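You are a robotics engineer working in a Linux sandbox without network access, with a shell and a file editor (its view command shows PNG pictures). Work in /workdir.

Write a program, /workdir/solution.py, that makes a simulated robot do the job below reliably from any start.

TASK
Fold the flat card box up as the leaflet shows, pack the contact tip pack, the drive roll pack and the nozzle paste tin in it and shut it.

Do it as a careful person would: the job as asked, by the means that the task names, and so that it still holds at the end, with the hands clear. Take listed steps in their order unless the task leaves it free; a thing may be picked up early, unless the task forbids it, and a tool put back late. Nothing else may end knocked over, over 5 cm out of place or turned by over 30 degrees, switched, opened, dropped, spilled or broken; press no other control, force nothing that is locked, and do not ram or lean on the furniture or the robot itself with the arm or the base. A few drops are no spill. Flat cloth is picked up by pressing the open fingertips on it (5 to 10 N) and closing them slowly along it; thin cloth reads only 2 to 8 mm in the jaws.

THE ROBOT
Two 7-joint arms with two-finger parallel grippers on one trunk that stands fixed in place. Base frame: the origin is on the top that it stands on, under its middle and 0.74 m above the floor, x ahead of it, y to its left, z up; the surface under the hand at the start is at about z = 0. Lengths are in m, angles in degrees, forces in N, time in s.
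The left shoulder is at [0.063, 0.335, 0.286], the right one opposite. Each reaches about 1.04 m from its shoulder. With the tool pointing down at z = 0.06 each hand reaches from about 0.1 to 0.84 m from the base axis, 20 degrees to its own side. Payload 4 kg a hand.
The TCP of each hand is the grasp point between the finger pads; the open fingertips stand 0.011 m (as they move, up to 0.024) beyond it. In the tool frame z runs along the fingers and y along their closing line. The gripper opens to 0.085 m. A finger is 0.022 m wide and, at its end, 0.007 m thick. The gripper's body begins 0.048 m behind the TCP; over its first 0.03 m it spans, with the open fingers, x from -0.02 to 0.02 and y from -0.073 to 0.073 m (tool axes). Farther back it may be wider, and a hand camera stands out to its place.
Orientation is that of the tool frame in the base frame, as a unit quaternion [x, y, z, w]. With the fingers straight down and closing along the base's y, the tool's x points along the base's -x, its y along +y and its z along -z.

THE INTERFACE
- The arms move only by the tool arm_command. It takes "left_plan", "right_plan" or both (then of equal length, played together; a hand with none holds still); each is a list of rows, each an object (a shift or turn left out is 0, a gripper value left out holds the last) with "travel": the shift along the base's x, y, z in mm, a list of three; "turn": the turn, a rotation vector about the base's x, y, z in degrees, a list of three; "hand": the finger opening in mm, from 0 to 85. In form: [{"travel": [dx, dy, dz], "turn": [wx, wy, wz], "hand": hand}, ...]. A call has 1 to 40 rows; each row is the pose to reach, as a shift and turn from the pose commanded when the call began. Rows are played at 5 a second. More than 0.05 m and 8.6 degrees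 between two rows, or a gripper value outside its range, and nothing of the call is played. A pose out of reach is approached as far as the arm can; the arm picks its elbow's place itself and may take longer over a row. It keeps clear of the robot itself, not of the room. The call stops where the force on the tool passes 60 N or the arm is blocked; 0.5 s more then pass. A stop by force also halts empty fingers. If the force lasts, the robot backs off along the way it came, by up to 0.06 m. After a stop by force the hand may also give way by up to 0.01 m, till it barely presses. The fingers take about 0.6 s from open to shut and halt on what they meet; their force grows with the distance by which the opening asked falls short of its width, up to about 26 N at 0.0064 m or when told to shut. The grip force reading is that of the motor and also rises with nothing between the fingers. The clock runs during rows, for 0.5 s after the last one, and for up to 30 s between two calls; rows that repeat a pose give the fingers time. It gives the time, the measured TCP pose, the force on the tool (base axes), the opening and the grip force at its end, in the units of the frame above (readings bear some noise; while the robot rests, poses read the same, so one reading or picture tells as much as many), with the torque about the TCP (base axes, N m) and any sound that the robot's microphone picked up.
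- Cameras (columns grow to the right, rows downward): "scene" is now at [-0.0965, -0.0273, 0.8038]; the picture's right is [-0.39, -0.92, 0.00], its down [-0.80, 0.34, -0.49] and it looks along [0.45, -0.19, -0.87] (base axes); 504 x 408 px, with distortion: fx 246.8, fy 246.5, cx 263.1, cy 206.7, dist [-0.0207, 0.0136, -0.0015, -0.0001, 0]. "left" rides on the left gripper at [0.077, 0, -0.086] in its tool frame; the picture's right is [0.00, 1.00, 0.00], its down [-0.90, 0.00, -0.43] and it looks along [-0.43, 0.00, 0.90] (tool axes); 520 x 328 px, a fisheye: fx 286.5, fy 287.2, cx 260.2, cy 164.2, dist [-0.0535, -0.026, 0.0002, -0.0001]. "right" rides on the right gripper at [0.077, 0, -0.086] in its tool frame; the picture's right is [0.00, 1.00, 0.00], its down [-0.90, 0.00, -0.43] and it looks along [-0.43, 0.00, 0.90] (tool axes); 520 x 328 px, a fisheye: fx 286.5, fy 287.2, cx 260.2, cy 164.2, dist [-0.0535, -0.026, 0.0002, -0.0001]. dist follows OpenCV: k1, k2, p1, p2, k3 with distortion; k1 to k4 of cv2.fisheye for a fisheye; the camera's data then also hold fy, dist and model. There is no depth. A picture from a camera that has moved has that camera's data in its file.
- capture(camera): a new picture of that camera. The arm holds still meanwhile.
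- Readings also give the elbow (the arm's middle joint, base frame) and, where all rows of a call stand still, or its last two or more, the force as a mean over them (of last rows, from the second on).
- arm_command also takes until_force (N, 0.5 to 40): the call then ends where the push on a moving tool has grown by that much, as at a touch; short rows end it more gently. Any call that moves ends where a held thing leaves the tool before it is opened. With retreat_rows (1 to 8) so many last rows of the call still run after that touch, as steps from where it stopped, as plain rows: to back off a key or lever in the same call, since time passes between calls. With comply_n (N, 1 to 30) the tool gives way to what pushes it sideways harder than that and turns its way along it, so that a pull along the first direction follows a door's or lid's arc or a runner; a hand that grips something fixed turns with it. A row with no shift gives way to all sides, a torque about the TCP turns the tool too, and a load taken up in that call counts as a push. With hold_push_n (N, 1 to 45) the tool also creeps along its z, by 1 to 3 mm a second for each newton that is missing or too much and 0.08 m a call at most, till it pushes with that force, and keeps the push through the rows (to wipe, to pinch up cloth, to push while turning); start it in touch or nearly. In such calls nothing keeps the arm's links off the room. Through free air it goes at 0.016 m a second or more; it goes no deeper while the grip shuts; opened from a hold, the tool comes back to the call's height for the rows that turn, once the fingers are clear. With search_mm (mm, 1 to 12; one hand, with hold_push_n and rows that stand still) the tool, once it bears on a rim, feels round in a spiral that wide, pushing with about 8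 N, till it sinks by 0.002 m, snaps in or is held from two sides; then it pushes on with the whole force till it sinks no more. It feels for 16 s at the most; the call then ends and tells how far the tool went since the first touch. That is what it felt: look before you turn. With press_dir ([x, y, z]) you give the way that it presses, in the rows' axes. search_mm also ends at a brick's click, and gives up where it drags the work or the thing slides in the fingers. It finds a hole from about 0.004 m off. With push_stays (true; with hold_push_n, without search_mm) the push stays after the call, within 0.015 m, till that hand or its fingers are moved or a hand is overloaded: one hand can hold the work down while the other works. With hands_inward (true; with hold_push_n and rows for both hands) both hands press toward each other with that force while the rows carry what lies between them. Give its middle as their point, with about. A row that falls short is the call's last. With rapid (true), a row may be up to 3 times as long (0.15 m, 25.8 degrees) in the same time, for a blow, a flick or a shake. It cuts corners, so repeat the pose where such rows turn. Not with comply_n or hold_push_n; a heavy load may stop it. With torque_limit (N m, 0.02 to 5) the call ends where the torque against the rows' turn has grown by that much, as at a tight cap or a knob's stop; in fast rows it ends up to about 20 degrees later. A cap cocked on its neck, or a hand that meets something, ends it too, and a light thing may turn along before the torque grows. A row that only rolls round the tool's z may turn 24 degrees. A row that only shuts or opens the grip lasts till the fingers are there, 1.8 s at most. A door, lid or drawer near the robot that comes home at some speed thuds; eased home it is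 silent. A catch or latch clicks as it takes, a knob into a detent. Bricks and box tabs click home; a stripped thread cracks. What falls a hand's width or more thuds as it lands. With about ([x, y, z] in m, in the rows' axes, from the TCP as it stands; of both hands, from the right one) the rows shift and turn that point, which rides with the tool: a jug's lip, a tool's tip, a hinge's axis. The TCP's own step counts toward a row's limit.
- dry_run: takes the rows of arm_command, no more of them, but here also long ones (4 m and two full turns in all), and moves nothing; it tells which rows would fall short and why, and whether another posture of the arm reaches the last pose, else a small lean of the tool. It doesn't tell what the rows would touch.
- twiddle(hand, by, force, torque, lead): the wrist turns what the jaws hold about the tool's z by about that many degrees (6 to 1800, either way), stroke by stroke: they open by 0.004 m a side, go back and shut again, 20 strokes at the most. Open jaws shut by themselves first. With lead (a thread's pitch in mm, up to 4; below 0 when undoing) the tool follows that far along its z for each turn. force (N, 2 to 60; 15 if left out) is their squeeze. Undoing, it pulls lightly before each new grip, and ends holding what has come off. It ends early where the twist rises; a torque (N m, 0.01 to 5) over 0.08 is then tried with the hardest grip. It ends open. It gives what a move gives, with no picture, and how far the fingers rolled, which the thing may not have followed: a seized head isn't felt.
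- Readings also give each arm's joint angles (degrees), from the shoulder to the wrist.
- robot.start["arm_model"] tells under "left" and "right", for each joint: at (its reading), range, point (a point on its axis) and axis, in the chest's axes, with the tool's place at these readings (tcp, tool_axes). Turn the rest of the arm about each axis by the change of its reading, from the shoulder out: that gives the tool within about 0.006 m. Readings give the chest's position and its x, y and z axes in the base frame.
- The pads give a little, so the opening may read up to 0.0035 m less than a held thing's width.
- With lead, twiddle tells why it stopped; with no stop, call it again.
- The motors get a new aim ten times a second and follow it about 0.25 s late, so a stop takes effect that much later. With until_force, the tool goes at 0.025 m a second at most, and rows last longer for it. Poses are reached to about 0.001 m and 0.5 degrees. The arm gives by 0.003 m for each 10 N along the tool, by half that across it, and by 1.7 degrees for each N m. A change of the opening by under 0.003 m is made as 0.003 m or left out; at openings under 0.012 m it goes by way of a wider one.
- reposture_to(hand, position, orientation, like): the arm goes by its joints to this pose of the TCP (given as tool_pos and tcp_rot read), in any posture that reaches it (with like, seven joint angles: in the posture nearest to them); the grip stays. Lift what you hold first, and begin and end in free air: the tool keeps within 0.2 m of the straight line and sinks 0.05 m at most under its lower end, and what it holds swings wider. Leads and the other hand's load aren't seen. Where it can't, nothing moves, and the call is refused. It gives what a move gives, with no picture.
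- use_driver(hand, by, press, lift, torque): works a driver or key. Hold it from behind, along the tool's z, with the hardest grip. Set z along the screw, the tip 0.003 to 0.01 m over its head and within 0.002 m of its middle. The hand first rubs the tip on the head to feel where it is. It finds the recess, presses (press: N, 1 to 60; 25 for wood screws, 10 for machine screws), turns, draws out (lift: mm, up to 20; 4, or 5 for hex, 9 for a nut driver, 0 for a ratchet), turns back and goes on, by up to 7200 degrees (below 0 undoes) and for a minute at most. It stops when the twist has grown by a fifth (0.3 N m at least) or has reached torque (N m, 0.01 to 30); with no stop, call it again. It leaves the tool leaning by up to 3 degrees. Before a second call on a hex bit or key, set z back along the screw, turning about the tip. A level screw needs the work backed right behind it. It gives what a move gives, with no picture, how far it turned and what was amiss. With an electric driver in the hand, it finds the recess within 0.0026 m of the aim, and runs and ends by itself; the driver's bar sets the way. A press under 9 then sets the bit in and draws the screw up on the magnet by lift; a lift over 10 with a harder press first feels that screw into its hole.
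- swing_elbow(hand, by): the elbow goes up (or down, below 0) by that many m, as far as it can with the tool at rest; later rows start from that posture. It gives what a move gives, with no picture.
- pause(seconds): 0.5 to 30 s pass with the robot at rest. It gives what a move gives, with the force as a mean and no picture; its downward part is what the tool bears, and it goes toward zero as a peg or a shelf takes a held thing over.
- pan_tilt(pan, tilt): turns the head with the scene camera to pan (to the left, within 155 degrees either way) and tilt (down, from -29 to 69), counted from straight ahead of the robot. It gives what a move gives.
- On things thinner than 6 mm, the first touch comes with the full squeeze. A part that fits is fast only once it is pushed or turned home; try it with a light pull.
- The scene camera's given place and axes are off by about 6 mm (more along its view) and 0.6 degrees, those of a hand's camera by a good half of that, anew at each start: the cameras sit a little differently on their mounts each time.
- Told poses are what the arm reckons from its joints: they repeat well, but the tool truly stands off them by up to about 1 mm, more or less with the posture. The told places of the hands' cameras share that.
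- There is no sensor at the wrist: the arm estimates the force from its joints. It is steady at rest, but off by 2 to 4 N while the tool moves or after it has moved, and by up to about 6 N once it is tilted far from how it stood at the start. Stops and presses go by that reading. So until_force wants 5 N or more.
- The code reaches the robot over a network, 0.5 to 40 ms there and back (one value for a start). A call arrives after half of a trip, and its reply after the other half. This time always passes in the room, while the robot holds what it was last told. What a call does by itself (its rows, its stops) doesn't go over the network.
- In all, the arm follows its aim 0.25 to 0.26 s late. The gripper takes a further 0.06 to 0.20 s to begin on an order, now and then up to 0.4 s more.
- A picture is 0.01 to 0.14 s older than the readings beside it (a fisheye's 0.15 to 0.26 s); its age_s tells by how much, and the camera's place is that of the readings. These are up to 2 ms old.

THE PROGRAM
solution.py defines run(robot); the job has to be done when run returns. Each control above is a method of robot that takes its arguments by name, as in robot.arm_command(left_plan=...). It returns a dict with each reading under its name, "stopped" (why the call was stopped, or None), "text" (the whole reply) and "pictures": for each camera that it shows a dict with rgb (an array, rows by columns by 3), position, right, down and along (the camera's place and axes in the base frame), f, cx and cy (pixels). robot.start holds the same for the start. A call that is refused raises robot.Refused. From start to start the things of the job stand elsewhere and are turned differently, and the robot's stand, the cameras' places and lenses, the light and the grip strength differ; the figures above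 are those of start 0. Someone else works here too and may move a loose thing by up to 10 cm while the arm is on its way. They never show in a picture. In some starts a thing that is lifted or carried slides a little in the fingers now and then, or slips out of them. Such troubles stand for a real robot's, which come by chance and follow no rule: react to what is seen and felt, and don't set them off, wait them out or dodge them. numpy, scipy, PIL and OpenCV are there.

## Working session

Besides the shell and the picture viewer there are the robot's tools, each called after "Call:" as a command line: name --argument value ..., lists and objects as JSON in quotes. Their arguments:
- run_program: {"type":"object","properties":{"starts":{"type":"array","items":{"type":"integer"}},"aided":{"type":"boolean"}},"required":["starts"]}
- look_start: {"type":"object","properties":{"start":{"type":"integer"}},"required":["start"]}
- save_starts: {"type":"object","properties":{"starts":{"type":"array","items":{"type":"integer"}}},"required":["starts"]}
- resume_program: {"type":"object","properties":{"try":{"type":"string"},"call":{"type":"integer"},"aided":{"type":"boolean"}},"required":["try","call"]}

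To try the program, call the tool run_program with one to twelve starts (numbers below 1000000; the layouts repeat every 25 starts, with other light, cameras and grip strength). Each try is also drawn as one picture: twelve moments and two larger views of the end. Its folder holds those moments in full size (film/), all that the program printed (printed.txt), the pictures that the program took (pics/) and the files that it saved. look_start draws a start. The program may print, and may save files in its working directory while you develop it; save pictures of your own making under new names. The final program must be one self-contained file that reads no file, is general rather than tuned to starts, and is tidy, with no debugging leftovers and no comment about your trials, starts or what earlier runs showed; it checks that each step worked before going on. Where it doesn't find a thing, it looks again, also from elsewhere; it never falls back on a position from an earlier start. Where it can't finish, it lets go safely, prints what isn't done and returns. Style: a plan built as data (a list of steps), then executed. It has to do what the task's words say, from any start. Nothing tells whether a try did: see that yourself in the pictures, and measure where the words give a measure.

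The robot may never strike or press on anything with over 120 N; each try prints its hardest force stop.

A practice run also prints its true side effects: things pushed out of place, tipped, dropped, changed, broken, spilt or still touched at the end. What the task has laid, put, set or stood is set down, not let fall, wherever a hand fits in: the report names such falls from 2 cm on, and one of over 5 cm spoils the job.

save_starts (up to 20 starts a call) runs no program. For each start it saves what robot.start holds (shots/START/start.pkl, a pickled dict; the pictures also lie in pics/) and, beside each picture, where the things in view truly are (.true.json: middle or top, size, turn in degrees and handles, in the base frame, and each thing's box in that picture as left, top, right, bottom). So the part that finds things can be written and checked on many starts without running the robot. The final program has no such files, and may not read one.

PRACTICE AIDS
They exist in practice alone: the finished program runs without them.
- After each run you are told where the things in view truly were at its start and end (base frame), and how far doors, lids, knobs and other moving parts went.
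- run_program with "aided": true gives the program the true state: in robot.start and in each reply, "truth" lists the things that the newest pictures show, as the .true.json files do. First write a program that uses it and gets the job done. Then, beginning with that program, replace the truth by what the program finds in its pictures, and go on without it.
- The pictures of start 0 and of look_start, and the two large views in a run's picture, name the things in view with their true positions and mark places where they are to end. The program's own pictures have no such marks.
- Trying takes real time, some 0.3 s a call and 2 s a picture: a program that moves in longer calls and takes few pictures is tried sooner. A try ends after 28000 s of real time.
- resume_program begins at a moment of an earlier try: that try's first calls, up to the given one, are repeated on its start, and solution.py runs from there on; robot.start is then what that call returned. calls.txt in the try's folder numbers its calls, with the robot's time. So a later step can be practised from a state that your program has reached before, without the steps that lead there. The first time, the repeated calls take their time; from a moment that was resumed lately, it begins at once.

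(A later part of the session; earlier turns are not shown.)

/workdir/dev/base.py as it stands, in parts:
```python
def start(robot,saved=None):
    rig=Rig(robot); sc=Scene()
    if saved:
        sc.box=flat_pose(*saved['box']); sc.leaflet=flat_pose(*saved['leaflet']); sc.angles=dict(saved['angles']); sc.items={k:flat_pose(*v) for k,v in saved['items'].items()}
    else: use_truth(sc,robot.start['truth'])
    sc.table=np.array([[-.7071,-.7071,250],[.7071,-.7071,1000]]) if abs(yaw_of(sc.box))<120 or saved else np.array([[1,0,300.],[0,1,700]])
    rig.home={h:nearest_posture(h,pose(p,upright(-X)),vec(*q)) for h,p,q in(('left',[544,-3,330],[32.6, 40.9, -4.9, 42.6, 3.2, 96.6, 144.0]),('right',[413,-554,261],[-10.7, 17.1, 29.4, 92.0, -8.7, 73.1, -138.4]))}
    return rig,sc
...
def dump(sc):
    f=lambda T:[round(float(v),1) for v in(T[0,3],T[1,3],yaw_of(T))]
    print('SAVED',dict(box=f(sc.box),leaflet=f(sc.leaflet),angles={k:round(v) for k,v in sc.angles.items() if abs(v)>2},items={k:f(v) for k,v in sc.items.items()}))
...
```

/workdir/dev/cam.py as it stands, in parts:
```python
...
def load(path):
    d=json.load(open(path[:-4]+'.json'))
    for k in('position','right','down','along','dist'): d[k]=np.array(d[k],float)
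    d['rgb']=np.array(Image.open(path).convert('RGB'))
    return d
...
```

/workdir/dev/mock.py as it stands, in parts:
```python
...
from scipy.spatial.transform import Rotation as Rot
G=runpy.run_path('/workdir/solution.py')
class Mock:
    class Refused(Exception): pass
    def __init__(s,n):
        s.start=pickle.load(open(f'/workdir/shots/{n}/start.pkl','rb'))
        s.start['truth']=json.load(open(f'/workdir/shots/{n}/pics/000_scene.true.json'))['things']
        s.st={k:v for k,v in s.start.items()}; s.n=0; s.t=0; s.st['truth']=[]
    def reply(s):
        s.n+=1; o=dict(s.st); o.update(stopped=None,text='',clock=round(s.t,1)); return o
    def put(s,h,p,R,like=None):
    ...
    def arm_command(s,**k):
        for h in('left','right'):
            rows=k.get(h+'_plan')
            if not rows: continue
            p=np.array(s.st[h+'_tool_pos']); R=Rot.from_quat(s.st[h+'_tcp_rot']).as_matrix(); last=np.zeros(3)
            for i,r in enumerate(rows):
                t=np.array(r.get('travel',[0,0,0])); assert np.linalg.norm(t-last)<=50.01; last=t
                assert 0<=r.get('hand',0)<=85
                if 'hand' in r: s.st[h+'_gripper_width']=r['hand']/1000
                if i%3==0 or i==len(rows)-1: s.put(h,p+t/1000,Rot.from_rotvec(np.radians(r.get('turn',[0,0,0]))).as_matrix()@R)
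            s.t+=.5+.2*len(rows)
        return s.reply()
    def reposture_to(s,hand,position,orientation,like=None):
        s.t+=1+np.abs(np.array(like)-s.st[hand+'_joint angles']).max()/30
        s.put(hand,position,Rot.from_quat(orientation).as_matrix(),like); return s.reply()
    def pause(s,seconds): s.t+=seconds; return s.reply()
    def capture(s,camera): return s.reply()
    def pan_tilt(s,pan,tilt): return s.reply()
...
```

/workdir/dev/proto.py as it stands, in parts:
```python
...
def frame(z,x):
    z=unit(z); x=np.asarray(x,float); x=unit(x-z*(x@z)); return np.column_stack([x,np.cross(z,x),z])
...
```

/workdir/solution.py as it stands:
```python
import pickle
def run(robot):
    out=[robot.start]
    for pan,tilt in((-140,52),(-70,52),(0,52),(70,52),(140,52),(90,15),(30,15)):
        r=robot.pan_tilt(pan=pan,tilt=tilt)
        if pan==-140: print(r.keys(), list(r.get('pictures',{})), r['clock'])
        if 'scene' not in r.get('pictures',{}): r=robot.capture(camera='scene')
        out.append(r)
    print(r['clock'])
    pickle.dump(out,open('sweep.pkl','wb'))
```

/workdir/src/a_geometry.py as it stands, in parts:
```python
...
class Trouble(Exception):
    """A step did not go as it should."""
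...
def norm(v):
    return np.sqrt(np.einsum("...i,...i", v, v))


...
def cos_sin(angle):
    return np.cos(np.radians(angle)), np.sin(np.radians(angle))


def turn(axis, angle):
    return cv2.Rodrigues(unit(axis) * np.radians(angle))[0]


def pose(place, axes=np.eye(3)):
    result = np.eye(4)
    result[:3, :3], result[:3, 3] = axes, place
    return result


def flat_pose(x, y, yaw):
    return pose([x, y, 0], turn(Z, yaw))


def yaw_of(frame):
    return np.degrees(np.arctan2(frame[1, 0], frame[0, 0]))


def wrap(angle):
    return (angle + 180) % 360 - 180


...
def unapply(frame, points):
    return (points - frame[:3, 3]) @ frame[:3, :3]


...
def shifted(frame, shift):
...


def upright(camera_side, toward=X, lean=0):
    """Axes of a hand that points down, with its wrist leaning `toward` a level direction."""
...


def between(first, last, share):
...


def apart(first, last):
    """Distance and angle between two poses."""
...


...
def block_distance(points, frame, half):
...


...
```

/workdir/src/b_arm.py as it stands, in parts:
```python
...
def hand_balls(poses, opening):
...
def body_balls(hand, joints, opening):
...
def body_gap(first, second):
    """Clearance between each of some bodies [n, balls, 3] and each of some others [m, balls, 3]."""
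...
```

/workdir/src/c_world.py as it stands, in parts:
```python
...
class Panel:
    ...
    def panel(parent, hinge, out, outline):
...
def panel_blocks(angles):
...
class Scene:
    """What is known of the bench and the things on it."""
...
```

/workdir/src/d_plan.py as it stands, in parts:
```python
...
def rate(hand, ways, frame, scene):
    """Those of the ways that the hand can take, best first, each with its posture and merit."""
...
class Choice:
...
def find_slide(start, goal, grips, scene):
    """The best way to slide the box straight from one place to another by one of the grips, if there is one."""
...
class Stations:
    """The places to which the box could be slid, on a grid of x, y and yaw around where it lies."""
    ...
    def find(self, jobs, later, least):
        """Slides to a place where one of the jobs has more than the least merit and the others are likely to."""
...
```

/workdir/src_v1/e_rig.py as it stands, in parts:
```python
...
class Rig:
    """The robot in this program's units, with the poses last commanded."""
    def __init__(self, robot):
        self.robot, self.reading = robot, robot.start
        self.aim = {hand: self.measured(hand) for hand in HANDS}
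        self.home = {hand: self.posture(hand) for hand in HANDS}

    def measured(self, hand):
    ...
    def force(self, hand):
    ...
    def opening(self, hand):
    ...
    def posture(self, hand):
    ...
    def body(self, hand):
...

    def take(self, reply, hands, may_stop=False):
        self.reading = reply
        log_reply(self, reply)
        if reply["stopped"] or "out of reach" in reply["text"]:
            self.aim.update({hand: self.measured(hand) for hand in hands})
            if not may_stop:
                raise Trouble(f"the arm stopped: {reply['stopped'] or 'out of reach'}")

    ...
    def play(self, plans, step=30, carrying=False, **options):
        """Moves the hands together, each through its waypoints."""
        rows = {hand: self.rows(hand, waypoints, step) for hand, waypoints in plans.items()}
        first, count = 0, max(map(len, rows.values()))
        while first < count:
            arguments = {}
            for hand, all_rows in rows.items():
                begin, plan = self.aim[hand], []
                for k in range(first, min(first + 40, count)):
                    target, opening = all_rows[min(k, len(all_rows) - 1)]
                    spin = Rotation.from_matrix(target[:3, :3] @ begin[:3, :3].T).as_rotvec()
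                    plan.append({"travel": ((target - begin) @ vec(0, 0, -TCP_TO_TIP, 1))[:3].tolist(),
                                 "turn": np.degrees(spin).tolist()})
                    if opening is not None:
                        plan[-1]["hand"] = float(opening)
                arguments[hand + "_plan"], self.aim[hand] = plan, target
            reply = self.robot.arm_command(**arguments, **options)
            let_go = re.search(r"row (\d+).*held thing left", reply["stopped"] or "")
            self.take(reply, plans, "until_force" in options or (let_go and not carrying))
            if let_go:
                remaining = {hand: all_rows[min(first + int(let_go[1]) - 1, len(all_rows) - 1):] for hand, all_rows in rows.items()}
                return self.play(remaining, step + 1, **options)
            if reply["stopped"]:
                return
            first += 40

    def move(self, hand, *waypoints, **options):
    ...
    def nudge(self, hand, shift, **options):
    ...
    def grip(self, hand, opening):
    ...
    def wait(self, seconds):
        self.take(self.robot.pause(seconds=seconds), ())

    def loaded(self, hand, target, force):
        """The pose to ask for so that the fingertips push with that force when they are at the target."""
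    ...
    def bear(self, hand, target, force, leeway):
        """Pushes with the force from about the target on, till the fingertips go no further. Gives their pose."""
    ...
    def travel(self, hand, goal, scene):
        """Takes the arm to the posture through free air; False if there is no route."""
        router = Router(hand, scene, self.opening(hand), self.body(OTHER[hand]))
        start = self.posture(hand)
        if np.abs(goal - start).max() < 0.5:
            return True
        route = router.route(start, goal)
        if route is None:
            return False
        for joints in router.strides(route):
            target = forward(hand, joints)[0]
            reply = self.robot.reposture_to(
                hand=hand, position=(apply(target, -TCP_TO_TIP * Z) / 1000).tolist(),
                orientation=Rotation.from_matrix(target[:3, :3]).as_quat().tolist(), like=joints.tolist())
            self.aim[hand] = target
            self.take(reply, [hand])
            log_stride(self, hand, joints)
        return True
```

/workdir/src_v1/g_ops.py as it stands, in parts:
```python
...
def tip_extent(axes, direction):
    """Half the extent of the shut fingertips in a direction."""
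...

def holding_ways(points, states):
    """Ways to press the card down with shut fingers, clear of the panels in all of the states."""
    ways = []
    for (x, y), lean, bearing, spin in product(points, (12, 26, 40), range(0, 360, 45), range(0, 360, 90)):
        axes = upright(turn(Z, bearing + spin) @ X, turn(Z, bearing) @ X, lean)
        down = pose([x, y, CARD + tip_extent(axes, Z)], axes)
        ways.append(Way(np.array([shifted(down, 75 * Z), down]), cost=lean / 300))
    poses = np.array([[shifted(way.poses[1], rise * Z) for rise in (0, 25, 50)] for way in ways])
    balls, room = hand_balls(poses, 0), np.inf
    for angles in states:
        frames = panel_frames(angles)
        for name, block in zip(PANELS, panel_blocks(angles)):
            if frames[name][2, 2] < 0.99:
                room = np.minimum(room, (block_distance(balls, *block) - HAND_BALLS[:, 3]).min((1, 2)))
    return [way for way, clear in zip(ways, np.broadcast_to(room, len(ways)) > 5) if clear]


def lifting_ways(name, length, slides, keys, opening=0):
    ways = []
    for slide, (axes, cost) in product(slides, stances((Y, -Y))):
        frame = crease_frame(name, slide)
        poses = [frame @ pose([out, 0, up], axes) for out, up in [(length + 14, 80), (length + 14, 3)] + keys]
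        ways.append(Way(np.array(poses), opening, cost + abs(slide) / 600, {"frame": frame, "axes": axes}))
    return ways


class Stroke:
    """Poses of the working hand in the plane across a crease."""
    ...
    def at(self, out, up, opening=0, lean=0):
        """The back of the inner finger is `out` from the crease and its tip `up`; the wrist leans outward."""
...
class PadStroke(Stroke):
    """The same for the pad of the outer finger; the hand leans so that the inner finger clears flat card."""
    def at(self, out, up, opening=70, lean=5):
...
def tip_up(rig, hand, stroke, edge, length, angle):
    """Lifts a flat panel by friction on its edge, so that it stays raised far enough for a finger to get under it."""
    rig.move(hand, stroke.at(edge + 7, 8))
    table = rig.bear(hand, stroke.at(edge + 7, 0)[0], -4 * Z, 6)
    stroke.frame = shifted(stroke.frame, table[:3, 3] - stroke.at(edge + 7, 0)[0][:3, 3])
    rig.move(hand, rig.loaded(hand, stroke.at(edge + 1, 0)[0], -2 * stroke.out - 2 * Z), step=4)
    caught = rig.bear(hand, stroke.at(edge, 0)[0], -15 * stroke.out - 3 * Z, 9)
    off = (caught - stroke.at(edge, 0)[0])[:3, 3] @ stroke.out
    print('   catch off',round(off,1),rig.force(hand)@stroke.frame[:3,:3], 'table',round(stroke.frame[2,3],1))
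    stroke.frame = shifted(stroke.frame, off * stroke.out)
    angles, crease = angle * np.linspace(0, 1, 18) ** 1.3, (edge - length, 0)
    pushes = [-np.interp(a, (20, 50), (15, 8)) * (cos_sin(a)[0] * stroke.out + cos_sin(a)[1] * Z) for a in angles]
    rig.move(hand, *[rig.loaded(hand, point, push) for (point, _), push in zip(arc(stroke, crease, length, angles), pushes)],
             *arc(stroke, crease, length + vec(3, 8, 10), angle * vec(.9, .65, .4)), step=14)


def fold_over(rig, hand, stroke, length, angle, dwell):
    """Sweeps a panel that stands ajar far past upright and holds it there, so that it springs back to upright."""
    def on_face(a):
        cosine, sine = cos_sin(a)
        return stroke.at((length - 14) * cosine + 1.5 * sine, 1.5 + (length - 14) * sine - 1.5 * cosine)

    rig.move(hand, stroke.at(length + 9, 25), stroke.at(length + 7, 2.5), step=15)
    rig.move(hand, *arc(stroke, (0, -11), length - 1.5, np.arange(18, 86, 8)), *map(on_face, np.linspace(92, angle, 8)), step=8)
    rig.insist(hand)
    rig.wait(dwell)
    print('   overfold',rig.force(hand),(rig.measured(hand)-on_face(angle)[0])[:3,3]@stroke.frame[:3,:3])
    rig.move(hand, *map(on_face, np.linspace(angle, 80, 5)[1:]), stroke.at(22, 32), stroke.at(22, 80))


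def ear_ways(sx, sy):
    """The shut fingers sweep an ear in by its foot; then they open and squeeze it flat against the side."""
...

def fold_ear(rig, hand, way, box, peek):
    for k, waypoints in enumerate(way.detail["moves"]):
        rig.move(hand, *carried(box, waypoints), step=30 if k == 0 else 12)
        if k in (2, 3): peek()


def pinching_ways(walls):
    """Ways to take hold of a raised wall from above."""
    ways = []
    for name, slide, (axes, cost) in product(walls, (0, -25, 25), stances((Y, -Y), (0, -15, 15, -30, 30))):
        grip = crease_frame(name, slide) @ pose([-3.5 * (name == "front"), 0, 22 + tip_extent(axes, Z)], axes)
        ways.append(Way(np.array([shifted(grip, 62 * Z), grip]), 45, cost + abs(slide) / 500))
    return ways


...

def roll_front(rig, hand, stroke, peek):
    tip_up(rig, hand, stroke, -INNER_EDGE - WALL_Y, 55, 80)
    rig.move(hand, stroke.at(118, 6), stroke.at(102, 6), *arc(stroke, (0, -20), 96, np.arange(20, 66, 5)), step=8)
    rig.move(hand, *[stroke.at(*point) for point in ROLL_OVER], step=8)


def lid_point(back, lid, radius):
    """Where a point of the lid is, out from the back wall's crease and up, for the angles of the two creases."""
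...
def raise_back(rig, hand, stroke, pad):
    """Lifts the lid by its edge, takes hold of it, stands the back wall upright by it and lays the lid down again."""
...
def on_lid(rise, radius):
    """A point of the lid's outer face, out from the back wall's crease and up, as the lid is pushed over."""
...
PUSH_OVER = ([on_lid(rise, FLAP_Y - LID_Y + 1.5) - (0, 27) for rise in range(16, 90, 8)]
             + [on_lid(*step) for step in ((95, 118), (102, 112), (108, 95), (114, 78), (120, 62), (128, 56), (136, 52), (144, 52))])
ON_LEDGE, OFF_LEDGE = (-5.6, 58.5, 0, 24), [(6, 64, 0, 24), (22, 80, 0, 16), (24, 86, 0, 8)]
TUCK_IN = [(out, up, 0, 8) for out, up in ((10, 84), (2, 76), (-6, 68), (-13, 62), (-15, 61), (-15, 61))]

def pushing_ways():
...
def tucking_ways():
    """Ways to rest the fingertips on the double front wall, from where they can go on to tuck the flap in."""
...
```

```bash
cd /workdir; python3 - <<'E'
import re
def sub(path,old,new,count=1):
    s=open(path).read(); assert old in s,(path,old); open(path,'w').write(s.replace(old,new,count))
s=open('src/g_ops.py').read()
a=s.index('def holding_ways'); b=s.index('def lifting_ways')
s=s[:a]+'''def raised_blocks(states):
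    """The blocks of all panels that stand off the table in any of the states."""
    blocks = {frame.round().tobytes(): (frame, half) for angles in states for frame, half in panel_blocks(angles) if frame[2, 2] < 0.99}
    return list(blocks.values())


def clear_ways(ways, poses, blocks, margin):
    """Those of the ways whose poses [way, pose, 4, 4] keep the hand clear of the blocks."""
    balls, room = hand_balls(poses, np.array([[way.opening] for way in ways], float)), np.full(len(ways), np.inf)
    for block in blocks:
        room = np.minimum(room, (block_distance(balls, *block) - HAND_BALLS[:, 3]).min((1, 2)))
    return [way for way, clear in zip(ways, room > margin) if clear]


def holding_ways(xs, ys, states, leans=(12, 26, 40)):
    """Ways to press the card down with shut fingers, clear of the panels in all of the states."""
    ways = []
    for lean, bearing, spin in product(leans, range(0, 360, 45), range(0, 360, 90)):
        axes = upright(turn(Z, bearing + spin) @ X, turn(Z, bearing) @ X, lean)
        for x, y in product(xs, ys):
            down = pose([x, y, CARD + tip_extent(axes, Z)], axes)
            ways.append(Way(np.array([shifted(down, 75 * Z), down]), cost=lean / 300))
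    poses = np.array([[shifted(way.poses[1], rise * Z) for rise in (0, 30)] for way in ways])
    return clear_ways(ways, poses, raised_blocks(states), 5)


'''+s[b:]
s=s.replace('def fold_ear(rig, hand, way, box, peek):','def fold_ear(rig, hand, way, box):').replace('        if k in (2, 3): peek()\n','')
s=s.replace('def roll_front(rig, hand, stroke, peek):','def roll_front(rig, hand, stroke):')
s=s.replace('0, 22 + tip_extent(axes, Z)], axes)','0, 24 + tip_extent(axes, Z)], axes)')
s=s.replace("    print('   catch off',round(off,1),rig.force(hand)@stroke.frame[:3,:3], 'table',round(stroke.frame[2,3],1))","    log('   catch off',round(off,1),rig.force(hand)@stroke.frame[:3,:3], 'table',round(stroke.frame[2,3],1))")
s=s.replace("    print('   overfold'","    log('   overfold'")
s=s.replace('(-6, 68), (-13, 62), (-15, 61), (-15, 61))]','(-6, 68), (-11, 63), (-13, 61), (-13, 61))]')
s+='''

def shut_lid(rig, hand, stroke, tuck):
    """One hand pushes the lid over and down while the other holds the tray and then guides the flap in."""
    def press(rises, force=0):
        rig.move(hand, *[rig.loaded(hand, stroke.at(*on_lid(rise, 52))[0], -force * Z) for rise in rises])

    holder = OTHER[hand]
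    rig.move(hand, stroke.at(212, 20), *[stroke.at(*point) for point in PUSH_OVER], step=12)
    rig.move(holder, *[tuck.at(*point) for point in OFF_LEDGE], step=10)
    press((148, 153))
    rig.move(holder, *[tuck.at(*point) for point in TUCK_IN], step=6)
    peek('tucked')
    press(range(156, 172, 3), 3)
    peek('in')
    rig.move(holder, tuck.at(0, 62, 0, 8), tuck.at(30, 75, 0, 12))
    peek('let go')
    press((173, 176, 178, 180, 180), 4)
    peek('home')
    rig.wait(5)


def grasp(lean, height):
    """The pose of a hand that holds an item across its width, in the item's frame."""
    axes = upright(X, X, lean)
    return pose(vec(0, 0, height + 11 * abs(axes[2, 0])) + 8 * axes[:, 2] * vec(1, 1, 0), axes)


class PackingJob(Job):
    """Takes an item from where it lies to its slot in the box."""
    LEANS = (0, -12, 12, -24, 24)

    def __init__(self, name, slot, shape, scene):
        item, rise = ITEMS[name], 80 * Z
        self.room = replace(scene, items={other: frame for other, frame in scene.items.items() if other != name})

        def ways(frames, opening):
            return [Way(np.array([shifted(frame @ grasp(lean, 3), rise), frame @ grasp(lean, 3)]), opening, abs(lean) / 100,
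                        {"lean": lean, "item": frame}) for frame in frames for lean in self.LEANS]

        picks = ways([scene.items[name] @ flat_pose(0, 0, yaw) for yaw in range(0, 360, 30 if item.round else 180)], item.size[1] + 24)
        places = ways([shifted(flat_pose(*slot, yaw), CARD * Z) for yaw in (90, -90)], item.size[1] + 8)
        self.picks = {hand: rate(hand, picks, np.eye(4), self.room) for hand in HANDS}
        super().__init__(clear_ways(places, np.array([way.poses for way in places]), raised_blocks([shape]), -3), [], [shape],
                         hands=tuple(hand for hand in HANDS if self.picks[hand]))

    def choose(self, box, scene):
        best, blocks = Choice(), [(box @ frame, half) for frame, half in raised_blocks([scene.angles])]
        for hand in self.hands:
            picks = clear_ways(self.picks[hand], np.array([way.poses for way in self.picks[hand]]), blocks, 0)
            for place, pick in product(rate(hand, self.works, box, self.room), picks):
                merit = min(place.merit, pick.merit + 0.4) + 0.1 * pick.merit
                if place.detail["lean"] == pick.detail["lean"] and merit > best.merit:
                    best = Choice(replace(pick, detail={**pick.detail, "place": place}), None, merit)
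        return best
'''
open('src/g_ops.py','w').write(s)

s=open('src/e_rig.py').read()
s=s.replace('''        self.home = {hand: self.posture(hand) for hand in HANDS}
''','''        self.heard = ""
''')
s=s.replace('''    def take(self, reply, hands, may_stop=False):
        self.reading = reply
''','''    def call(self, control, **arguments):
        try:
            return getattr(self.robot, control)(**arguments)
        except self.robot.Refused as refusal:
            self.aim = {hand: self.measured(hand) for hand in HANDS}
            raise Trouble(f"the robot refused: {refusal}") from None

    def take(self, reply, hands, may_stop=False):
        self.reading = reply
        self.heard += " ".join(re.findall("heard:(.*)", reply["text"]))
''')
s=s.replace('self.robot.arm_command(**arguments, **options)','self.call("arm_command", **arguments, **options)')
s=s.replace('self.robot.pause(seconds=seconds)','self.call("pause", seconds=seconds)')
s=s.replace('''self.robot.reposture_to(
                hand=hand''','''self.call(
                "reposture_to", hand=hand''')
open('src/e_rig.py','w').write(s)
E
cat > src/h_cell.py <<'E'
# ---------------------------------------------------------------- getting box and hands into place

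class Cell:
    """The robot at its bench."""

    def __init__(self, robot):
        self.rig, self.scene = Rig(robot), Scene()
        self.eyes = Eyes(self.rig, self.scene)
        self.shape = {}      # the angles that the steps done so far are meant to leave
        self.packed = {}     # the items in the box, in the box frame

    def lift(self, hand):
        height = self.rig.aim[hand][2, 3]
        if height < 75:
            self.rig.nudge(hand, (80 - height) * Z)

    def park(self, hand, bodies):
        """Takes the arm to the nearest resting place that is well clear of the bodies."""
        rests = [Way(pose(SHOULDER[hand] * vec(1, 1, 0) + turn(Z, bearing) @ vec(radius, 0, 0) + height * Z,
                          upright(turn(Z, bearing + spin) @ X))[None], 85)
                 for radius, height, bearing, spin in product((320, 450), (200, 340), range(0, 360, 24), range(0, 360, 90))]
        postures = np.array([way.joints[0] for way in rate(hand, rests, np.eye(4), self.scene) if way.merit > 0.6])
        gap = body_gap(body_balls(hand, postures, 85), np.concatenate([bodies, self.rig.body(OTHER[hand])[None]])).min(1)
        effort = norm((postures - self.rig.posture(hand)) * vec(1, 1, 1, 1, .5, .5, .3)) + 3 * np.maximum(110 - gap, 0)
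        if not any(self.rig.travel(hand, postures[k], self.scene) for k in np.argsort(effort)[:4]):
            raise Trouble(f"the {hand} arm has no way to a resting place")

    def go(self, *ways):
        """Takes the arms to where their ways begin; an arm that has none gets out of the way."""
        for hand in HANDS:
            self.lift(hand)
        for attempt in range(2):
            for way in ways[::-1] if attempt or len(ways) == 1 else ():
                other, bodies = OTHER[way.hand], body_balls(way.hand, way.joints, way.opening)
                if attempt or body_gap(bodies, self.rig.body(other)[None]).min() < 45:
                    self.park(other, bodies)
            for order in (ways, ways[::-1])[:len(ways)]:
                if all(self.rig.travel(way.hand, way.joints[0], self.scene) for way in order):
                    return
        raise Trouble("there is no free route for the arms")

    def grips(self):
        """Ways to take hold of the box for a slide, and whether they can turn it."""
        walls = [name for name in (("side", 1), ("side", -1), "front") if name in self.shape]
        return (pinching_ways(walls), True) if walls else (holding_ways((0,), (30, 55), [], (0, 12, 26)), False)

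    def slide(self, goal):
        grips, pinch = self.grips()
        way = find_slide(self.scene.box, goal, grips, self.scene)
        if way is None:
            raise Trouble("the box cannot be slid to its place")
        log('slide', way.hand, round(way.merit, 2), unapply(self.scene.box, goal[:3, 3])[:2], round(wrap(yaw_of(goal) - yaw_of(self.scene.box))), 'pinch' if pinch else 'DRAG')
        self.go(way)
        self.rig.grip(way.hand, way.opening)
        self.eyes.watch_box([way.hand], within=12)
        (slide_by_wall if pinch else drag_flat)(self.rig, way.hand, way.detail["grip"], self.scene.box, goal)
        self.scene.box = goal
        self.eyes.doubt(shift=10 if pinch else 40, yaw=3 if pinch else 8)
        self.eyes.watch_box([way.hand])

    def prepare(self, steps, later):
        """Picks one of the steps and how to do it. If none goes well where the box lies, slides it."""
        jobs = [step.job(self.shape, self.scene) for step in steps]
        for wanted in (GOOD, 0.25, FAIR, FAIR, FAIR):
            choices = [job.choose(self.scene.box, self.scene) for job in jobs]
            step, choice = max(zip(steps, choices), key=lambda option: option[1].merit)
            if choice.merit > wanted:
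                break
            shape = {name: angle for done in [self.shape] + [step.result for step in steps] for name, angle in done.items()}
            slides = Stations(self.scene, *self.grips()).find(
                jobs, [step.job(shape, self.scene) for step in later], max(choice.merit + 0.12, FAIR))
            if not slides:
                break
            for slide in slides:
                self.slide(slide.detail["goal"])
            choice = Choice()
        if choice.merit < FAIR:
            raise Trouble("the hands cannot get at it")
        log('choice', step, round(choice.merit, 2), choice.work.hand, choice.work.poses[1][:3, 3], choice.work.poses[1][:3, 2], *(['hold', choice.hold.poses[1][:3, 3], choice.hold.poses[1][:3, 2]] if choice.hold else []))
        return step, choice

    def take_hold(self, choice, force):
        """Brings both hands over the box, looks at it once more and presses it down with one of them."""
        rig, hold = self.rig, choice.hold
        self.go(hold, choice.work)
        rig.play({hand: [(rig.aim[hand], 0)] for hand in HANDS if rig.opening(hand) > 2} or {hold.hand: [rig.aim[hold.hand]]})
        self.eyes.watch_box(HANDS, within=12)
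        rig.move(hold.hand, self.scene.box @ hold.poses[0], shifted(self.scene.box @ hold.poses[1], 6 * Z))
        rig.bear(hold.hand, self.scene.box @ hold.poses[1], -force * Z, 12)

    def let_go(self):
        """Frees both hands from whatever they touch."""
        for hand in HANDS:
            self.lift(hand)
E
cat > src/i_steps.py <<'E'
# ---------------------------------------------------------------- the steps

FLOOR_SPOTS = (-50, -25, 0, 25, 50)
LID_FOOTING = np.array([(-50, 150, 0), (50, 150, 0), (-50, 265, 0), (50, 265, 0)], float)


class Fold:
    """A step that folds part of the box with one hand while the other holds the box down."""
    press = 34
    result, accepted = {}, {}

    def __init__(self):
        self.jobs = {}

    def job(self, shape, scene):
        key = frozenset(shape.items())
        if key not in self.jobs:
            self.jobs[key] = self.make_job(shape)
        return self.jobs[key]

    def perform(self, cell, choice):
        cell.take_hold(choice, self.press)
        try:
            self.act(cell, choice.work, choice.hold)
        finally:
            cell.let_go()
            cell.eyes.doubt(shift=3, yaw=1.5, expected=self.result)
        cell.eyes.watch_box(HANDS, needed=self.accepted)

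    def is_done(self, cell):
        return all(low <= cell.scene.angles.get(name, 0) <= high for name, (low, high) in self.accepted.items())


class RaiseSide(Fold):
    def __init__(self, sx):
        super().__init__()
        self.panel, self.ears = ("side", sx), [("ear", sx, sy) for sy in (1, -1)]
        self.result = {self.panel: 90, **dict.fromkeys(self.ears, -28)}
        self.accepted = {self.panel: (84, 102)}

    def __str__(self):
        return f"raise the {'right' if self.panel[1] > 0 else 'left'} side"

    def make_job(self, shape):
        states = [{**shape, self.panel: side, **dict.fromkeys(self.ears, ear)}
                  for side, ear in ((45, 0), (90, 0), (115, 0), (140, 0), (155, -60), (120, -30), (90, -30))]
        return Job(lifting_ways(self.panel, WALL_HEIGHT, (0, -30, 30), [(10, 35), (-22, 22), (30, 80)]),
                   holding_ways(FLOOR_SPOTS, (-30, 0, 30), states), states)

    def act(self, cell, work, hold):
        stroke = Stroke(work, cell.scene.box)
        if cell.scene.angles.get(self.panel, 0) < 16:
            tip_up(cell.rig, work.hand, stroke, WALL_HEIGHT, WALL_HEIGHT, 70)
        fold_over(cell.rig, work.hand, stroke, WALL_HEIGHT, 158, 5)


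class FoldEar(Fold):
    def __init__(self, sx, sy):
        super().__init__()
        self.panel = ("ear", sx, sy)
        self.result, self.accepted = {self.panel: 90}, {self.panel: (80, 115)}

    def __str__(self):
        return f"fold the {'right' if self.panel[1] > 0 else 'left'} {'back' if self.panel[2] > 0 else 'front'} ear in"

    def make_job(self, shape):
        states = [{**shape, self.panel: angle} for angle in (-28, 0, 45, 90, 130, 170)]
        return Job(ear_ways(*self.panel[1:]), holding_ways(FLOOR_SPOTS, (-45, 0, 45), states), states)

    def act(self, cell, work, hold):
        fold_ear(cell.rig, work.hand, work, cell.scene.box)


class RollFront(Fold):
    result = {"front": 90, "top": 90, "inner": 90}
    accepted = {"front": (84, 96), "top": (70, 110), "inner": (75, 110)}

    def __str__(self):
        return "roll the front wall over the ears and lock it"

    def make_job(self, shape):
        states = [{**shape, "front": front, "top": top, "inner": top} for front, top in ((45, 10), (90, 0), (90, 25), (90, 45), (90, 70))]
        keys = [(60, 70), (20, 88), (-12, 58), (-3, 22), (-3, 85)]
        return Job(lifting_ways("front", -INNER_EDGE - WALL_Y, (0, -15, 15), keys, 56),
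                   holding_ways((-25, 0, 25), (0, 25, 45), states), states)

    def act(self, cell, work, hold):
        roll_front(cell.rig, work.hand, Stroke(work, cell.scene.box))


class CreaseBack(Fold):
    result = {"back": 7, "lid": 9, "flap": 45}
    accepted = {"flap": (25, 75)}

    def __str__(self):
        return "fold the back wall up and lay the lid back"

    def make_job(self, shape):
        creases = ((0, 0), (0, 40), (46, 42), (90, 0), (55, 0))
        states = [{**shape, "back": back, "lid": lid} for back, lid in creases]
        keys = [tuple(lid_point(back, lid, 180) - (35 * (back < 40), 0)) for back, lid in creases]
        return Job(lifting_ways("back", FLAP_Y + TUCK - WALL_Y, (0, -25, 25), keys, 70),
                   holding_ways((-25, 0, 25), (-25, 0, 25), states), states, LID_FOOTING)

    def act(self, cell, work, hold):
        raise_back(cell.rig, work.hand, Stroke(work, cell.scene.box), PadStroke(work, cell.scene.box))


class FoldLidEdge(Fold):
    """Folds a wing or the flap, with the lid pressed flat."""

    def __init__(self, panel, name, slides, overfold, rest, accepted):
        super().__init__()
        self.panel, self.name, self.slides, self.overfold = panel, name, slides, overfold
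        self.result, self.accepted = {panel: rest}, {panel: accepted}

    def __str__(self):
        return f"fold the lid's {self.name}"

    def make_job(self, shape):
        states = [{**shape, "back": 0, "lid": 0, self.panel: angle} for angle in (45, 90, 125, self.overfold)]
        return Job(lifting_ways(self.panel, TUCK, self.slides, [(10, 30), (-22, 18), (30, 80)]),
                   holding_ways(FLOOR_SPOTS, (170, 185, 200, 220), states), states, LID_FOOTING)

    def act(self, cell, work, hold):
        cell.eyes.doubt(shift=4, yaw=1, expected={"tilt": 12, "back": 12, "lid": 0})
        cell.eyes.watch_box(HANDS)
        stroke = Stroke(work, cell.scene.box)
        if cell.scene.angles.get(self.panel, 0) < 16:
            tip_up(cell.rig, work.hand, stroke, TUCK, TUCK, 70)
        fold_over(cell.rig, work.hand, stroke, TUCK, self.overfold, 5)
        cell.eyes.doubt(expected={"tilt": 0, "back": 7, "lid": 9})


class ShutLid(Fold):
    press = 9
    result = {"back": 90, "lid": 90, "flap": 88}
    accepted = {"back": (84, 96), "lid": (85, 100)}

    def __str__(self):
        return "shut the lid and tuck it in"

    def make_job(self, shape):
        creases = ((7, 9), (30, 25), (50, 35), (72, 40), (90, 90))
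        return Job(pushing_ways(), tucking_ways(), [{**shape, "back": back, "lid": lid} for back, lid in creases])

    def act(self, cell, work, hold):
        shut_lid(cell.rig, work.hand, Stroke(work, cell.scene.box), Stroke(hold, cell.scene.box))
        cell.rig.nudge(work.hand, 60 * Z)


class Pack:
    """A step that puts one item into the box."""
    result = {}

    def __init__(self, name, slot):
        self.name, self.slot = name, slot

    def __str__(self):
        return f"pack the {self.name}"

    def job(self, shape, scene):
        return PackingJob(self.name, self.slot, shape, scene)

    def perform(self, cell, choice):
        rig, scene, pick, width = cell.rig, cell.scene, choice.work, ITEMS[self.name].size[1]
        hand, place, seen = pick.hand, pick.detail["place"], scene.items[self.name]
        cell.go(pick)
        rig.grip(hand, pick.opening)
        cell.eyes.watch_item(self.name, hand, within=25)
        above, down = scene.items[self.name] @ np.linalg.inv(seen) @ pick.poses
        rig.move(hand, above, shifted(down, 25 * Z), down)
        rig.grip(hand, 0)
        if abs(rig.opening(hand) - width) > 6:
            rig.move(hand, (down, pick.opening), down, down, above)
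            raise Trouble("the fingers did not close on it")
        del scene.items[self.name]
        rig.move(hand, above, carrying=True)
        cell.go(place)
        cell.eyes.watch_box([hand], within=12)
        above, down = scene.box @ place.poses
        rig.move(hand, above, shifted(down, 14 * Z), carrying=True)
        rig.move(hand, down, step=5, until_force=6)
        log('   placed', rig.opening(hand), rig.force(hand), unapply(scene.box, rig.measured(hand)[:3, 3]))
        rig.grip(hand, place.opening)
        rig.move(hand, above)
        cell.packed[self.name] = place.detail["item"]
        cell.eyes.watch_box([hand])

    def is_done(self, cell):
        return self.name in cell.packed


def make_plan():
    """The stages in the leaflet's order. The steps of one stage may be done in any order."""
    return [
        [RaiseSide(sx) for sx in (1, -1)],
        [FoldEar(sx, sy) for sx in (1, -1) for sy in (1, -1)],
        [RollFront()],
        [CreaseBack()],
        [FoldLidEdge(("wing", 1), "right wing", (20, 0), 160, 92, (86, 105)),
         FoldLidEdge(("wing", -1), "left wing", (-20, 0), 160, 92, (86, 105)),
         FoldLidEdge("flap", "flap", (0, -25, 25), 120, 65, (58, 76))],
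        [Pack("drive roll pack", (30, -18)), Pack("contact tip pack", (-30, -25)), Pack("nozzle paste tin", (-24, 41))],
        [ShutLid()]]


def execute(cell, plan):
    """Works through the plan, taking each step out of it once it is seen to be done."""
    setbacks = 0
    while plan:
        try:
            step, choice = cell.prepare(plan[0], plan[1] if len(plan) > 1 else [])
            step.perform(cell, choice)
            if not step.is_done(cell):
                raise Trouble(f"it did not work out to {step}")
        except Trouble as trouble:
            print(f"Setback: {trouble}")
            cell.let_go()
            setbacks += 1
            if setbacks > SETBACKS:
                return
            continue
        print(f"Done: {step}", cell.rig.reading['clock'], cpu())
        cell.shape.update(step.result)
        plan[0].remove(step)
        if not plan[0]:
            del plan[0]
            setbacks = 0


SETBACKS = 2


def run(robot):
    cell, plan = Cell(robot), make_plan()
    cell.eyes.survey()
    execute(cell, plan)
    for stage in plan:
        for step in stage:
            print(f"Not done: {step}")
E
cat >> src/g_ops.py <<'E'


def slide_by_wall(rig, hand, grip, start, goal):
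    rig.move(hand, shifted(start @ grip, 62 * Z), start @ grip)
    rig.grip(hand, 0)
    rig.move(hand, *[between(start, goal, share) @ grip for share in np.linspace(0, 1, 13)[1:]], step=15)
    rig.grip(hand, 30)
    rig.nudge(hand, 62 * Z)


def drag_flat(rig, hand, grip, start, goal):
    rig.move(hand, shifted(start @ grip, 6 * Z))
    rig.bear(hand, start @ grip, -16 * Z, 12)
    rig.nudge(hand, (goal - start)[:3, 3], step=8)
    rig.nudge(hand, 80 * Z)
E
cat > dev/debug.py <<'E'


# ---------------------------------------------------------------- DEVELOPMENT ONLY
import time, json, pickle
np.set_printoptions(precision=1,suppress=True,linewidth=150)
def log(*a): print(*a)
def cpu(): return f'cpu {time.process_time():.0f}'
MOCK=False; VERBOSE=False; RIG=None
def log_reply(rig,o):
    if not MOCK:
        with open('contact.txt','a') as f:
            for h in HANDS: f.write(json.dumps(dict(h=h,t=o['clock'],aim=rig.aim[h].round(4).tolist(),m=rig.measured(h).round(4).tolist(),F=list(o[h+'_contact_force']),T=list(o[h+'_torque']),q=list(o[h+'_joint angles']),w=o[h+'_gripper_width'],stop=o['stopped']))+'\n')
    for l in o['text'].split('\n'):
        k=l.split(':')[0]
        if k in('clock','chest position','chest axes','head pan, tilt') or k.startswith(('left_','right_')) or 'joints allow' in k or 'as much as was asked' in l or not l: continue
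        print('   !',o['clock'],l[:170])
def log_stride(rig,h,q):
    d=np.array(rig.reading[h+'_joint angles'])-q
    if np.abs(d).max()>12 or VERBOSE: print('  stride',h,rig.reading['clock'],np.round(q),'off',np.round(d))
def log_bear(rig,h,further,force):
    if VERBOSE: print('     bear',round(further,1),'want',force,'felt',-rig.force(h))
TN={'front wall':'front','wall top':'top','inner wall':'inner','back wall':'back','lid':'lid','lid flap':'flap'}
for _n,_s in(('right',1),('left',-1)):
    TN[_n+' side']=('side',_s); TN[_n+' lid wing']=('wing',_s); TN[_n+' front ear']=('ear',_s,-1); TN[_n+' back ear']=('ear',_s,1)
def short(k): return k if isinstance(k,str) else 'RL'[k[1]<0]+('' if len(k)<3 else 'bf'[k[2]<0])+k[0]
def read_truth(T):
    out=dict(angles={},items={})
    for t in T:
        if 'centre' not in t: continue
        n=t['name']; f=flat_pose(t['centre'][0]*1000,t['centre'][1]*1000,t.get('yaw',0))
        if 'now' in t: out['angles'][TN[n[14:]]]=t['now']
        elif n=='flat card box':
            tilt=t['tilt']; out['angles']['tilt']=tilt; out['box']=f@flat_pose(0,-WALL_Y*(1-cos_sin(tilt)[0]),0)
        elif n=='leaflet': out['leaflet']=f
        elif n in ITEMS: out['items'][n]=f; out[n]=t
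    return out
def peek(tag,only=('back','lid','flap','wing')):
    if MOCK: return
    T=read_truth(RIG.robot.capture(camera='left').get('truth',[])+RIG.robot.capture(camera='right').get('truth',[]))
    print('  peek',tag,' '.join(sorted(f'{short(k)}={v:.0f}' for k,v in T['angles'].items() if any(o in short(k) for o in only))),*[RIG.force(h) for h in HANDS])
E
cat > dev/aided.py <<'E'
LEAFLETS={}
class Eyes:
    """Stand-in that reads the truth and records pictures."""
    def __init__(s,rig,scene):
        global RIG
        s.rig,s.scene=rig,scene; RIG=rig; s.n=0; s.doubts=[]
    def shot(s,cam,kind):
        if MOCK: return []
        r=s.rig.robot.capture(camera=cam)
        pic=dict(r['pictures'][cam]); pic['rgb']=cv2.imencode('.png',pic['rgb'])[1]
        with open('looks.pkl','ab') as f:
            pickle.dump(dict(n=s.n,kind=kind,cam=cam,pic=pic,truth=r['truth'],reading={k:v for k,v in s.rig.reading.items() if k not in('pictures','truth','text','arm_model')},box=s.scene.box,angles=dict(s.scene.angles),items=dict(s.scene.items),doubts=s.doubts),f)
        s.doubts=[]
        return r['truth']
    def survey(s):
        T=list(s.rig.robot.start['truth'])
        for pan in(-144,-72,0,72,144):
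            s.rig.take(s.rig.robot.pan_tilt(pan=pan,tilt=58),()); T+=s.shot('scene','survey')
        T=read_truth(T); sc=s.scene; sc.box=T['box']; sc.leaflet=T['leaflet']; sc.items=T['items']
        if abs(yaw_of(sc.box))<120: sc.bench=flat_pose(0,0,-45)@flat_pose(304,105,0); sc.bench_half=vec(594,353)
        else: sc.bench=flat_pose(0,0,90)@flat_pose(150*(sc.box[1,3]>100),52,0); sc.bench_half=vec(550+150*(sc.box[1,3]>100),353)
    def doubt(s,shift=0,yaw=0,expected={}):
        s.scene.angles.update(expected); s.doubts.append((shift,yaw,dict(expected)))
    def watch_box(s,hands,within=None,needed={}):
        s.n+=1; T=read_truth(sum([s.shot(h,('box',within,dict(needed))) for h in hands],[])); sc=s.scene
        if MOCK: return
        if 'box' not in T or any(k not in T['angles'] for k in needed): print('  (scene look)'); T2=read_truth(s.shot('scene',('extra',))); T={**T2,**T,'angles':{**T2['angles'],**T['angles']}}
        out=[f'{short(k)}={v:.0f}' for k,v in T['angles'].items() if abs(v-sc.angles.get(k,0))>2.5 or k in needed]; sc.angles.update(T['angles']); moved=0
        if 'box' in T:
            d=unapply(sc.box,T['box'][:3,3]); a=wrap(yaw_of(T['box'])-yaw_of(sc.box)); sc.box=T['box']; moved=norm(d)+abs(a)*2
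            if norm(d)>2 or abs(a)>1.1: out.append(f'MOVED {d[:2]} {a:.0f}')
        for n,f in T['items'].items():
            if n in sc.items:
                if apart(f,sc.items[n])[0]>3: out.append(f'ITEM {n} {apart(f,sc.items[n])[0]:.0f}')
                sc.items[n]=f
            elif not within: out.append(f"[{n[:3]} {unapply(sc.box,1000*np.array(T[n]['centre']))} {wrap(yaw_of(f)-yaw_of(sc.box)):.0f} t{T[n]['tilt']}]")
        if out: print('  look',' '.join(sorted(out)))
        if within and moved>within: raise Trouble('the box has been moved')
    def watch_item(s,name,hand,within):
        s.n+=1; T=read_truth(s.shot(hand,('item',name)))
        if MOCK: return
        f=T['items'].get(name)
        if f is None: s.scene.items.update(read_truth(s.shot('scene',('extra',)))['items']); raise Trouble('item not seen')
        d=apart(f,s.scene.items[name]); s.scene.items[name]=f
        if d[0]>within or d[1]>20: raise Trouble(f'the {name} has been moved {d}')
E
cat > dev/mk.sh <<'E'
#!/bin/bash
# aided build: dev/mk.sh [extra files]
cd /workdir; cat src/[a-e]_*.py src/[g-i]_*.py dev/debug.py dev/aided.py "$@" > solution.py
E
python3 - <<'E'
s=open('/workdir/dev/mock.py').read()
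s=s.replace("G=runpy.run_path('/workdir/solution.py')","import types; M=types.ModuleType('sol'); sys.modules['sol']=M; G=M.__dict__; exec(compile(open('/workdir/solution.py').read(),'solution.py','exec'),G); G['MOCK']=True")
s=s.replace("        s.st={k","""        if n in BL: s.start['truth'].append(dict(name='leaflet',centre=[BL[n][0]/1000,BL[n][1]/1000,0],yaw=BL[n][2]))
        s.st={k""")
s=s.replace("class Mock:","BL=eval(open('/workdir/dev/leaflets.txt').read())\nclass Mock:")
s=s.replace("if 'hand' in r: s.st[h+'_gripper_width']=r['hand']/1000","if 'hand' in r: s.st[h+'_gripper_width']=(r['hand']/1000 if r['hand'] or not (60<s.st[h+'_gripper_width']*1000<75 and len(rows)==1 and p[2]<.035) else s.st[h+'_gripper_width']-.024)")
open('/workdir/dev/mock.py','w').write(s)
E
python3 - <<'E'
import json,glob
for n in (1,9,13,16,17,18,20):
    for f in glob.glob(f'/workdir/shots/{n}/pics/*.true.json'):
        for t in json.load(open(f))['things']:
            if t['name']=='leaflet': print(n,t)
E
grep -l leaflet runs/*_start{1,9,13,16,17,18,20}/*.txt 2>/dev/null | head; ls runs/061_start1 runs | head -80 | tr '\n' ' '
```

```text
runs: 002_start1 004_start2 005_start9 006_start12 007_start12 008_start12 009_start12 010_start12 011_start12 012_start12 013_start12 014_start12 015_start12 016_start18 017_start9 018_start12 019_start12 019_start37 020_start12 021_start12 022_start12 023_start12 024_start12 025_start12 026_start12 027_start12 028_start12 029_start12 030_start12 031_start12 032_start12 033_start12 034_start12 035_start12 036_start12 037_start12 038_start12 039_start12 040_start12 041_start12 042_start12 043_start12 044_start12 045_start12 046_start12 047_start12 048_start12 049_start12 050_start12 050_start3 050_start5 051_start12 052_start12 053_start12 054_start12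 055_start12 056_start12 057_start12 058_start12 059_start12 060_start12 061_start0 061_start1 061_start13 061_start4  runs/061_start1: calls.txt film film.png pics printed.txt solution.py 
```

```bash
cd /workdir; echo '{}' > dev/leaflets.txt; dev/mk.sh; (timeout 500 python3 dev/mock.py 12 > /tmp/m12.txt 2>&1 & timeout 500 python3 dev/mock.py 0 > /tmp/m0.txt 2>&1; wait); cat /tmp/m12.txt /tmp/m0.txt
```

```text
REACH 93 left [ 0.4 -0.3  0. ] 2
choice raise the right side 0.86 left [153.5  30.    3. ] [ 0.  0. -1.] hold [-50.   30.    7.5] [ 0.   0.6 -0.8]
   catch off 0.0 [0. 0. 0.] table 0.0
   overfold [0. 0. 0.] [ 0.  0. -0.]
Done: raise the right side 34.7 cpu 1
slide right 0.92 [ 22. -66.] 54 pinch
choice raise the left side 0.86 right [-153.5   30.     3. ] [ 0.  0. -1.] hold [25.  30.   7.8] [-0.4  0.  -0.9]
   catch off 0.0 [0. 0. 0.] table 0.0
   overfold [0. 0. 0.] [ 0.  0. -0.]
Done: raise the left side 83.0 cpu 5
choice fold the right back ear in 0.9 left [140.5 115.3  12. ] [-0.3  0.  -1. ] hold [-50.  -45.    5.3] [ 0.2 -0.  -1. ]
Done: fold the right back ear in 108.0 cpu 6
choice fold the left front ear in 0.89 right [-140.5 -115.3   12. ] [ 0.3  0.  -1. ] hold [ 50.  -45.    5.3] [-0.2  0.  -1. ]
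Done: fold the left front ear in 134.0 cpu 7
choice fold the left back ear in 0.75 right [-140.5  115.3   13.4] [ 0.4  0.1 -0.9] hold [ 50.  -45.    5.3] [-0.2  0.  -1. ]
Done: fold the left back ear in 160.3 cpu 8
choice fold the right front ear in 0.53 left [ 140.5 -115.3   13.4] [-0.4 -0.1 -0.9] hold [-25.   45.    5.3] [ 0.1  0.1 -1. ]
Done: fold the right front ear in 185.2 cpu 9
choice roll the front wall over the ears and lock it 0.54 right [ -15. -202.    3.] [ 0.2  0.  -1. ] hold [ 0.  45.   4.5] [-0.2  0.  -1. ]
   catch off 0.0 [0. 0. 0.] table 0.0
Done: roll the front wall over the ears and lock it 222.3 cpu 9
slide right 0.92 [ 44. -88.] -36 pinch
choice fold the back wall up and lay the lid back 0.74 right [  0. 332.   3.] [-0.4  0.  -0.9] hold [ 0.   0.  10.1] [-0.6  0.  -0.8]
   catch off 0.0 [0. 0. 0.] table 0.0
Done: fold the back wall up and lay the lid back 278.9 cpu 12
choice fold the lid's flap 0.85 left [-25. 332.   3.] [ 0.  0. -1.] hold [-25.  170.   10.1] [ 0.   0.6 -0.8]
   overfold [0. 0. 0.] [0. 0. 0.]
Done: fold the lid's flap 323.5 cpu 13
choice fold the lid's right wing 0.85 left [141. 200.   3.] [ 0.  0. -1.] hold [-50.  200.    7.5] [ 0.   0.6 -0.8]
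   catch off 0.0 [0. 0. 0.] table 0.0
   overfold [0. 0. 0.] [-0.  0. -0.]
Done: fold the lid's right wing 357.7 cpu 14
slide right 0.92 [-22.  66.] -27 pinch
choice fold the lid's left wing 0.82 left [-141.  200.    3.] [ 0.  -0.2 -1. ] hold [ 25.  185.    7.8] [-0.3  0.3 -0.9]
   catch off 0.0 [0. 0. 0.] table 0.0
   overfold [0. 0. 0.] [-0. -0.  0.]
Done: fold the lid's left wing 413.7 cpu 17
choice pack the drive roll pack 1.01 right [ 392. -583.    3.] [ 0.  0. -1.]
   placed 40.0 [0. 0. 0.] [ 30. -18.   6.]
Done: pack the drive roll pack 439.3 cpu 18
choice pack the contact tip pack 1.01 right [ 430. -714.    3.] [ 0.  0. -1.]
   placed 42.0 [0. 0. 0.] [-30. -25.   6.]
Done: pack the contact tip pack 466.1 cpu 18
choice pack the nozzle paste tin 0.84 right [ 611.4 -624.5    5.3] [-0.1  0.2 -1. ]
   placed 49.99999999999999 [0. 0. 0.] [-24.   42.7   8.3]
Done: pack the nozzle paste tin 482.2 cpu 18
choice shut the lid and tuck it in 0.62 left [  0.  299.6  20. ] [ 0.  0. -1.] hold [ -0.  -81.   56.6] [-0.4  0.4 -0.8]
Done: shut the lid and tuck it in 536.8 cpu 19
mock ok 258 calls 537 s; cpu 17
slide left 0.86 [-154.  110.] 0 DRAG
choice raise the right side 0.71 left [153.5   0.    3. ] [ 0.  -0.2 -1. ] hold [-25.    0.   10.1] [ 0.5 -0.5 -0.8]
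Setback: there is no free route for the arms
choice raise the right side 0.71 left [153.5   0.    3. ] [ 0.  -0.2 -1. ] hold [-25.    0.   10.1] [ 0.5 -0.5 -0.8]
Setback: there is no free route for the arms
choice raise the right side 0.71 left [153.5   0.    3. ] [ 0.  -0.2 -1. ] hold [-25.    0.   10.1] [ 0.5 -0.5 -0.8]
Setback: there is no free route for the arms
Not done: raise the right side
Not done: raise the left side
Not done: fold the right back ear in
Not done: fold the right front ear in
Not done: fold the left back ear in
Not done: fold the left front ear in
Not done: roll the front wall over the ears and lock it
Not done: fold the back wall up and lay the lid back
Not done: fold the lid's right wing
Not done: fold the lid's left wing
Not done: fold the lid's flap
Not done: pack the drive roll pack
Not done: pack the contact tip pack
Not done: pack the nozzle paste tin
Not done: shut the lid and tuck it in
mock ok 22 calls 39 s; cpu 19
```

```bash
cd /workdir; cat > dev/e.py <<'E'
def run(robot):
    cell=Cell(robot); cell.eyes.survey(); f=cell.scene.leaflet; print('LEAF',(round(f[0,3]),round(f[1,3]),round(yaw_of(f))))
E
dev/mk.sh dev/e.py; cp solution.py /tmp/survey.py
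```

```text
(no output)
```

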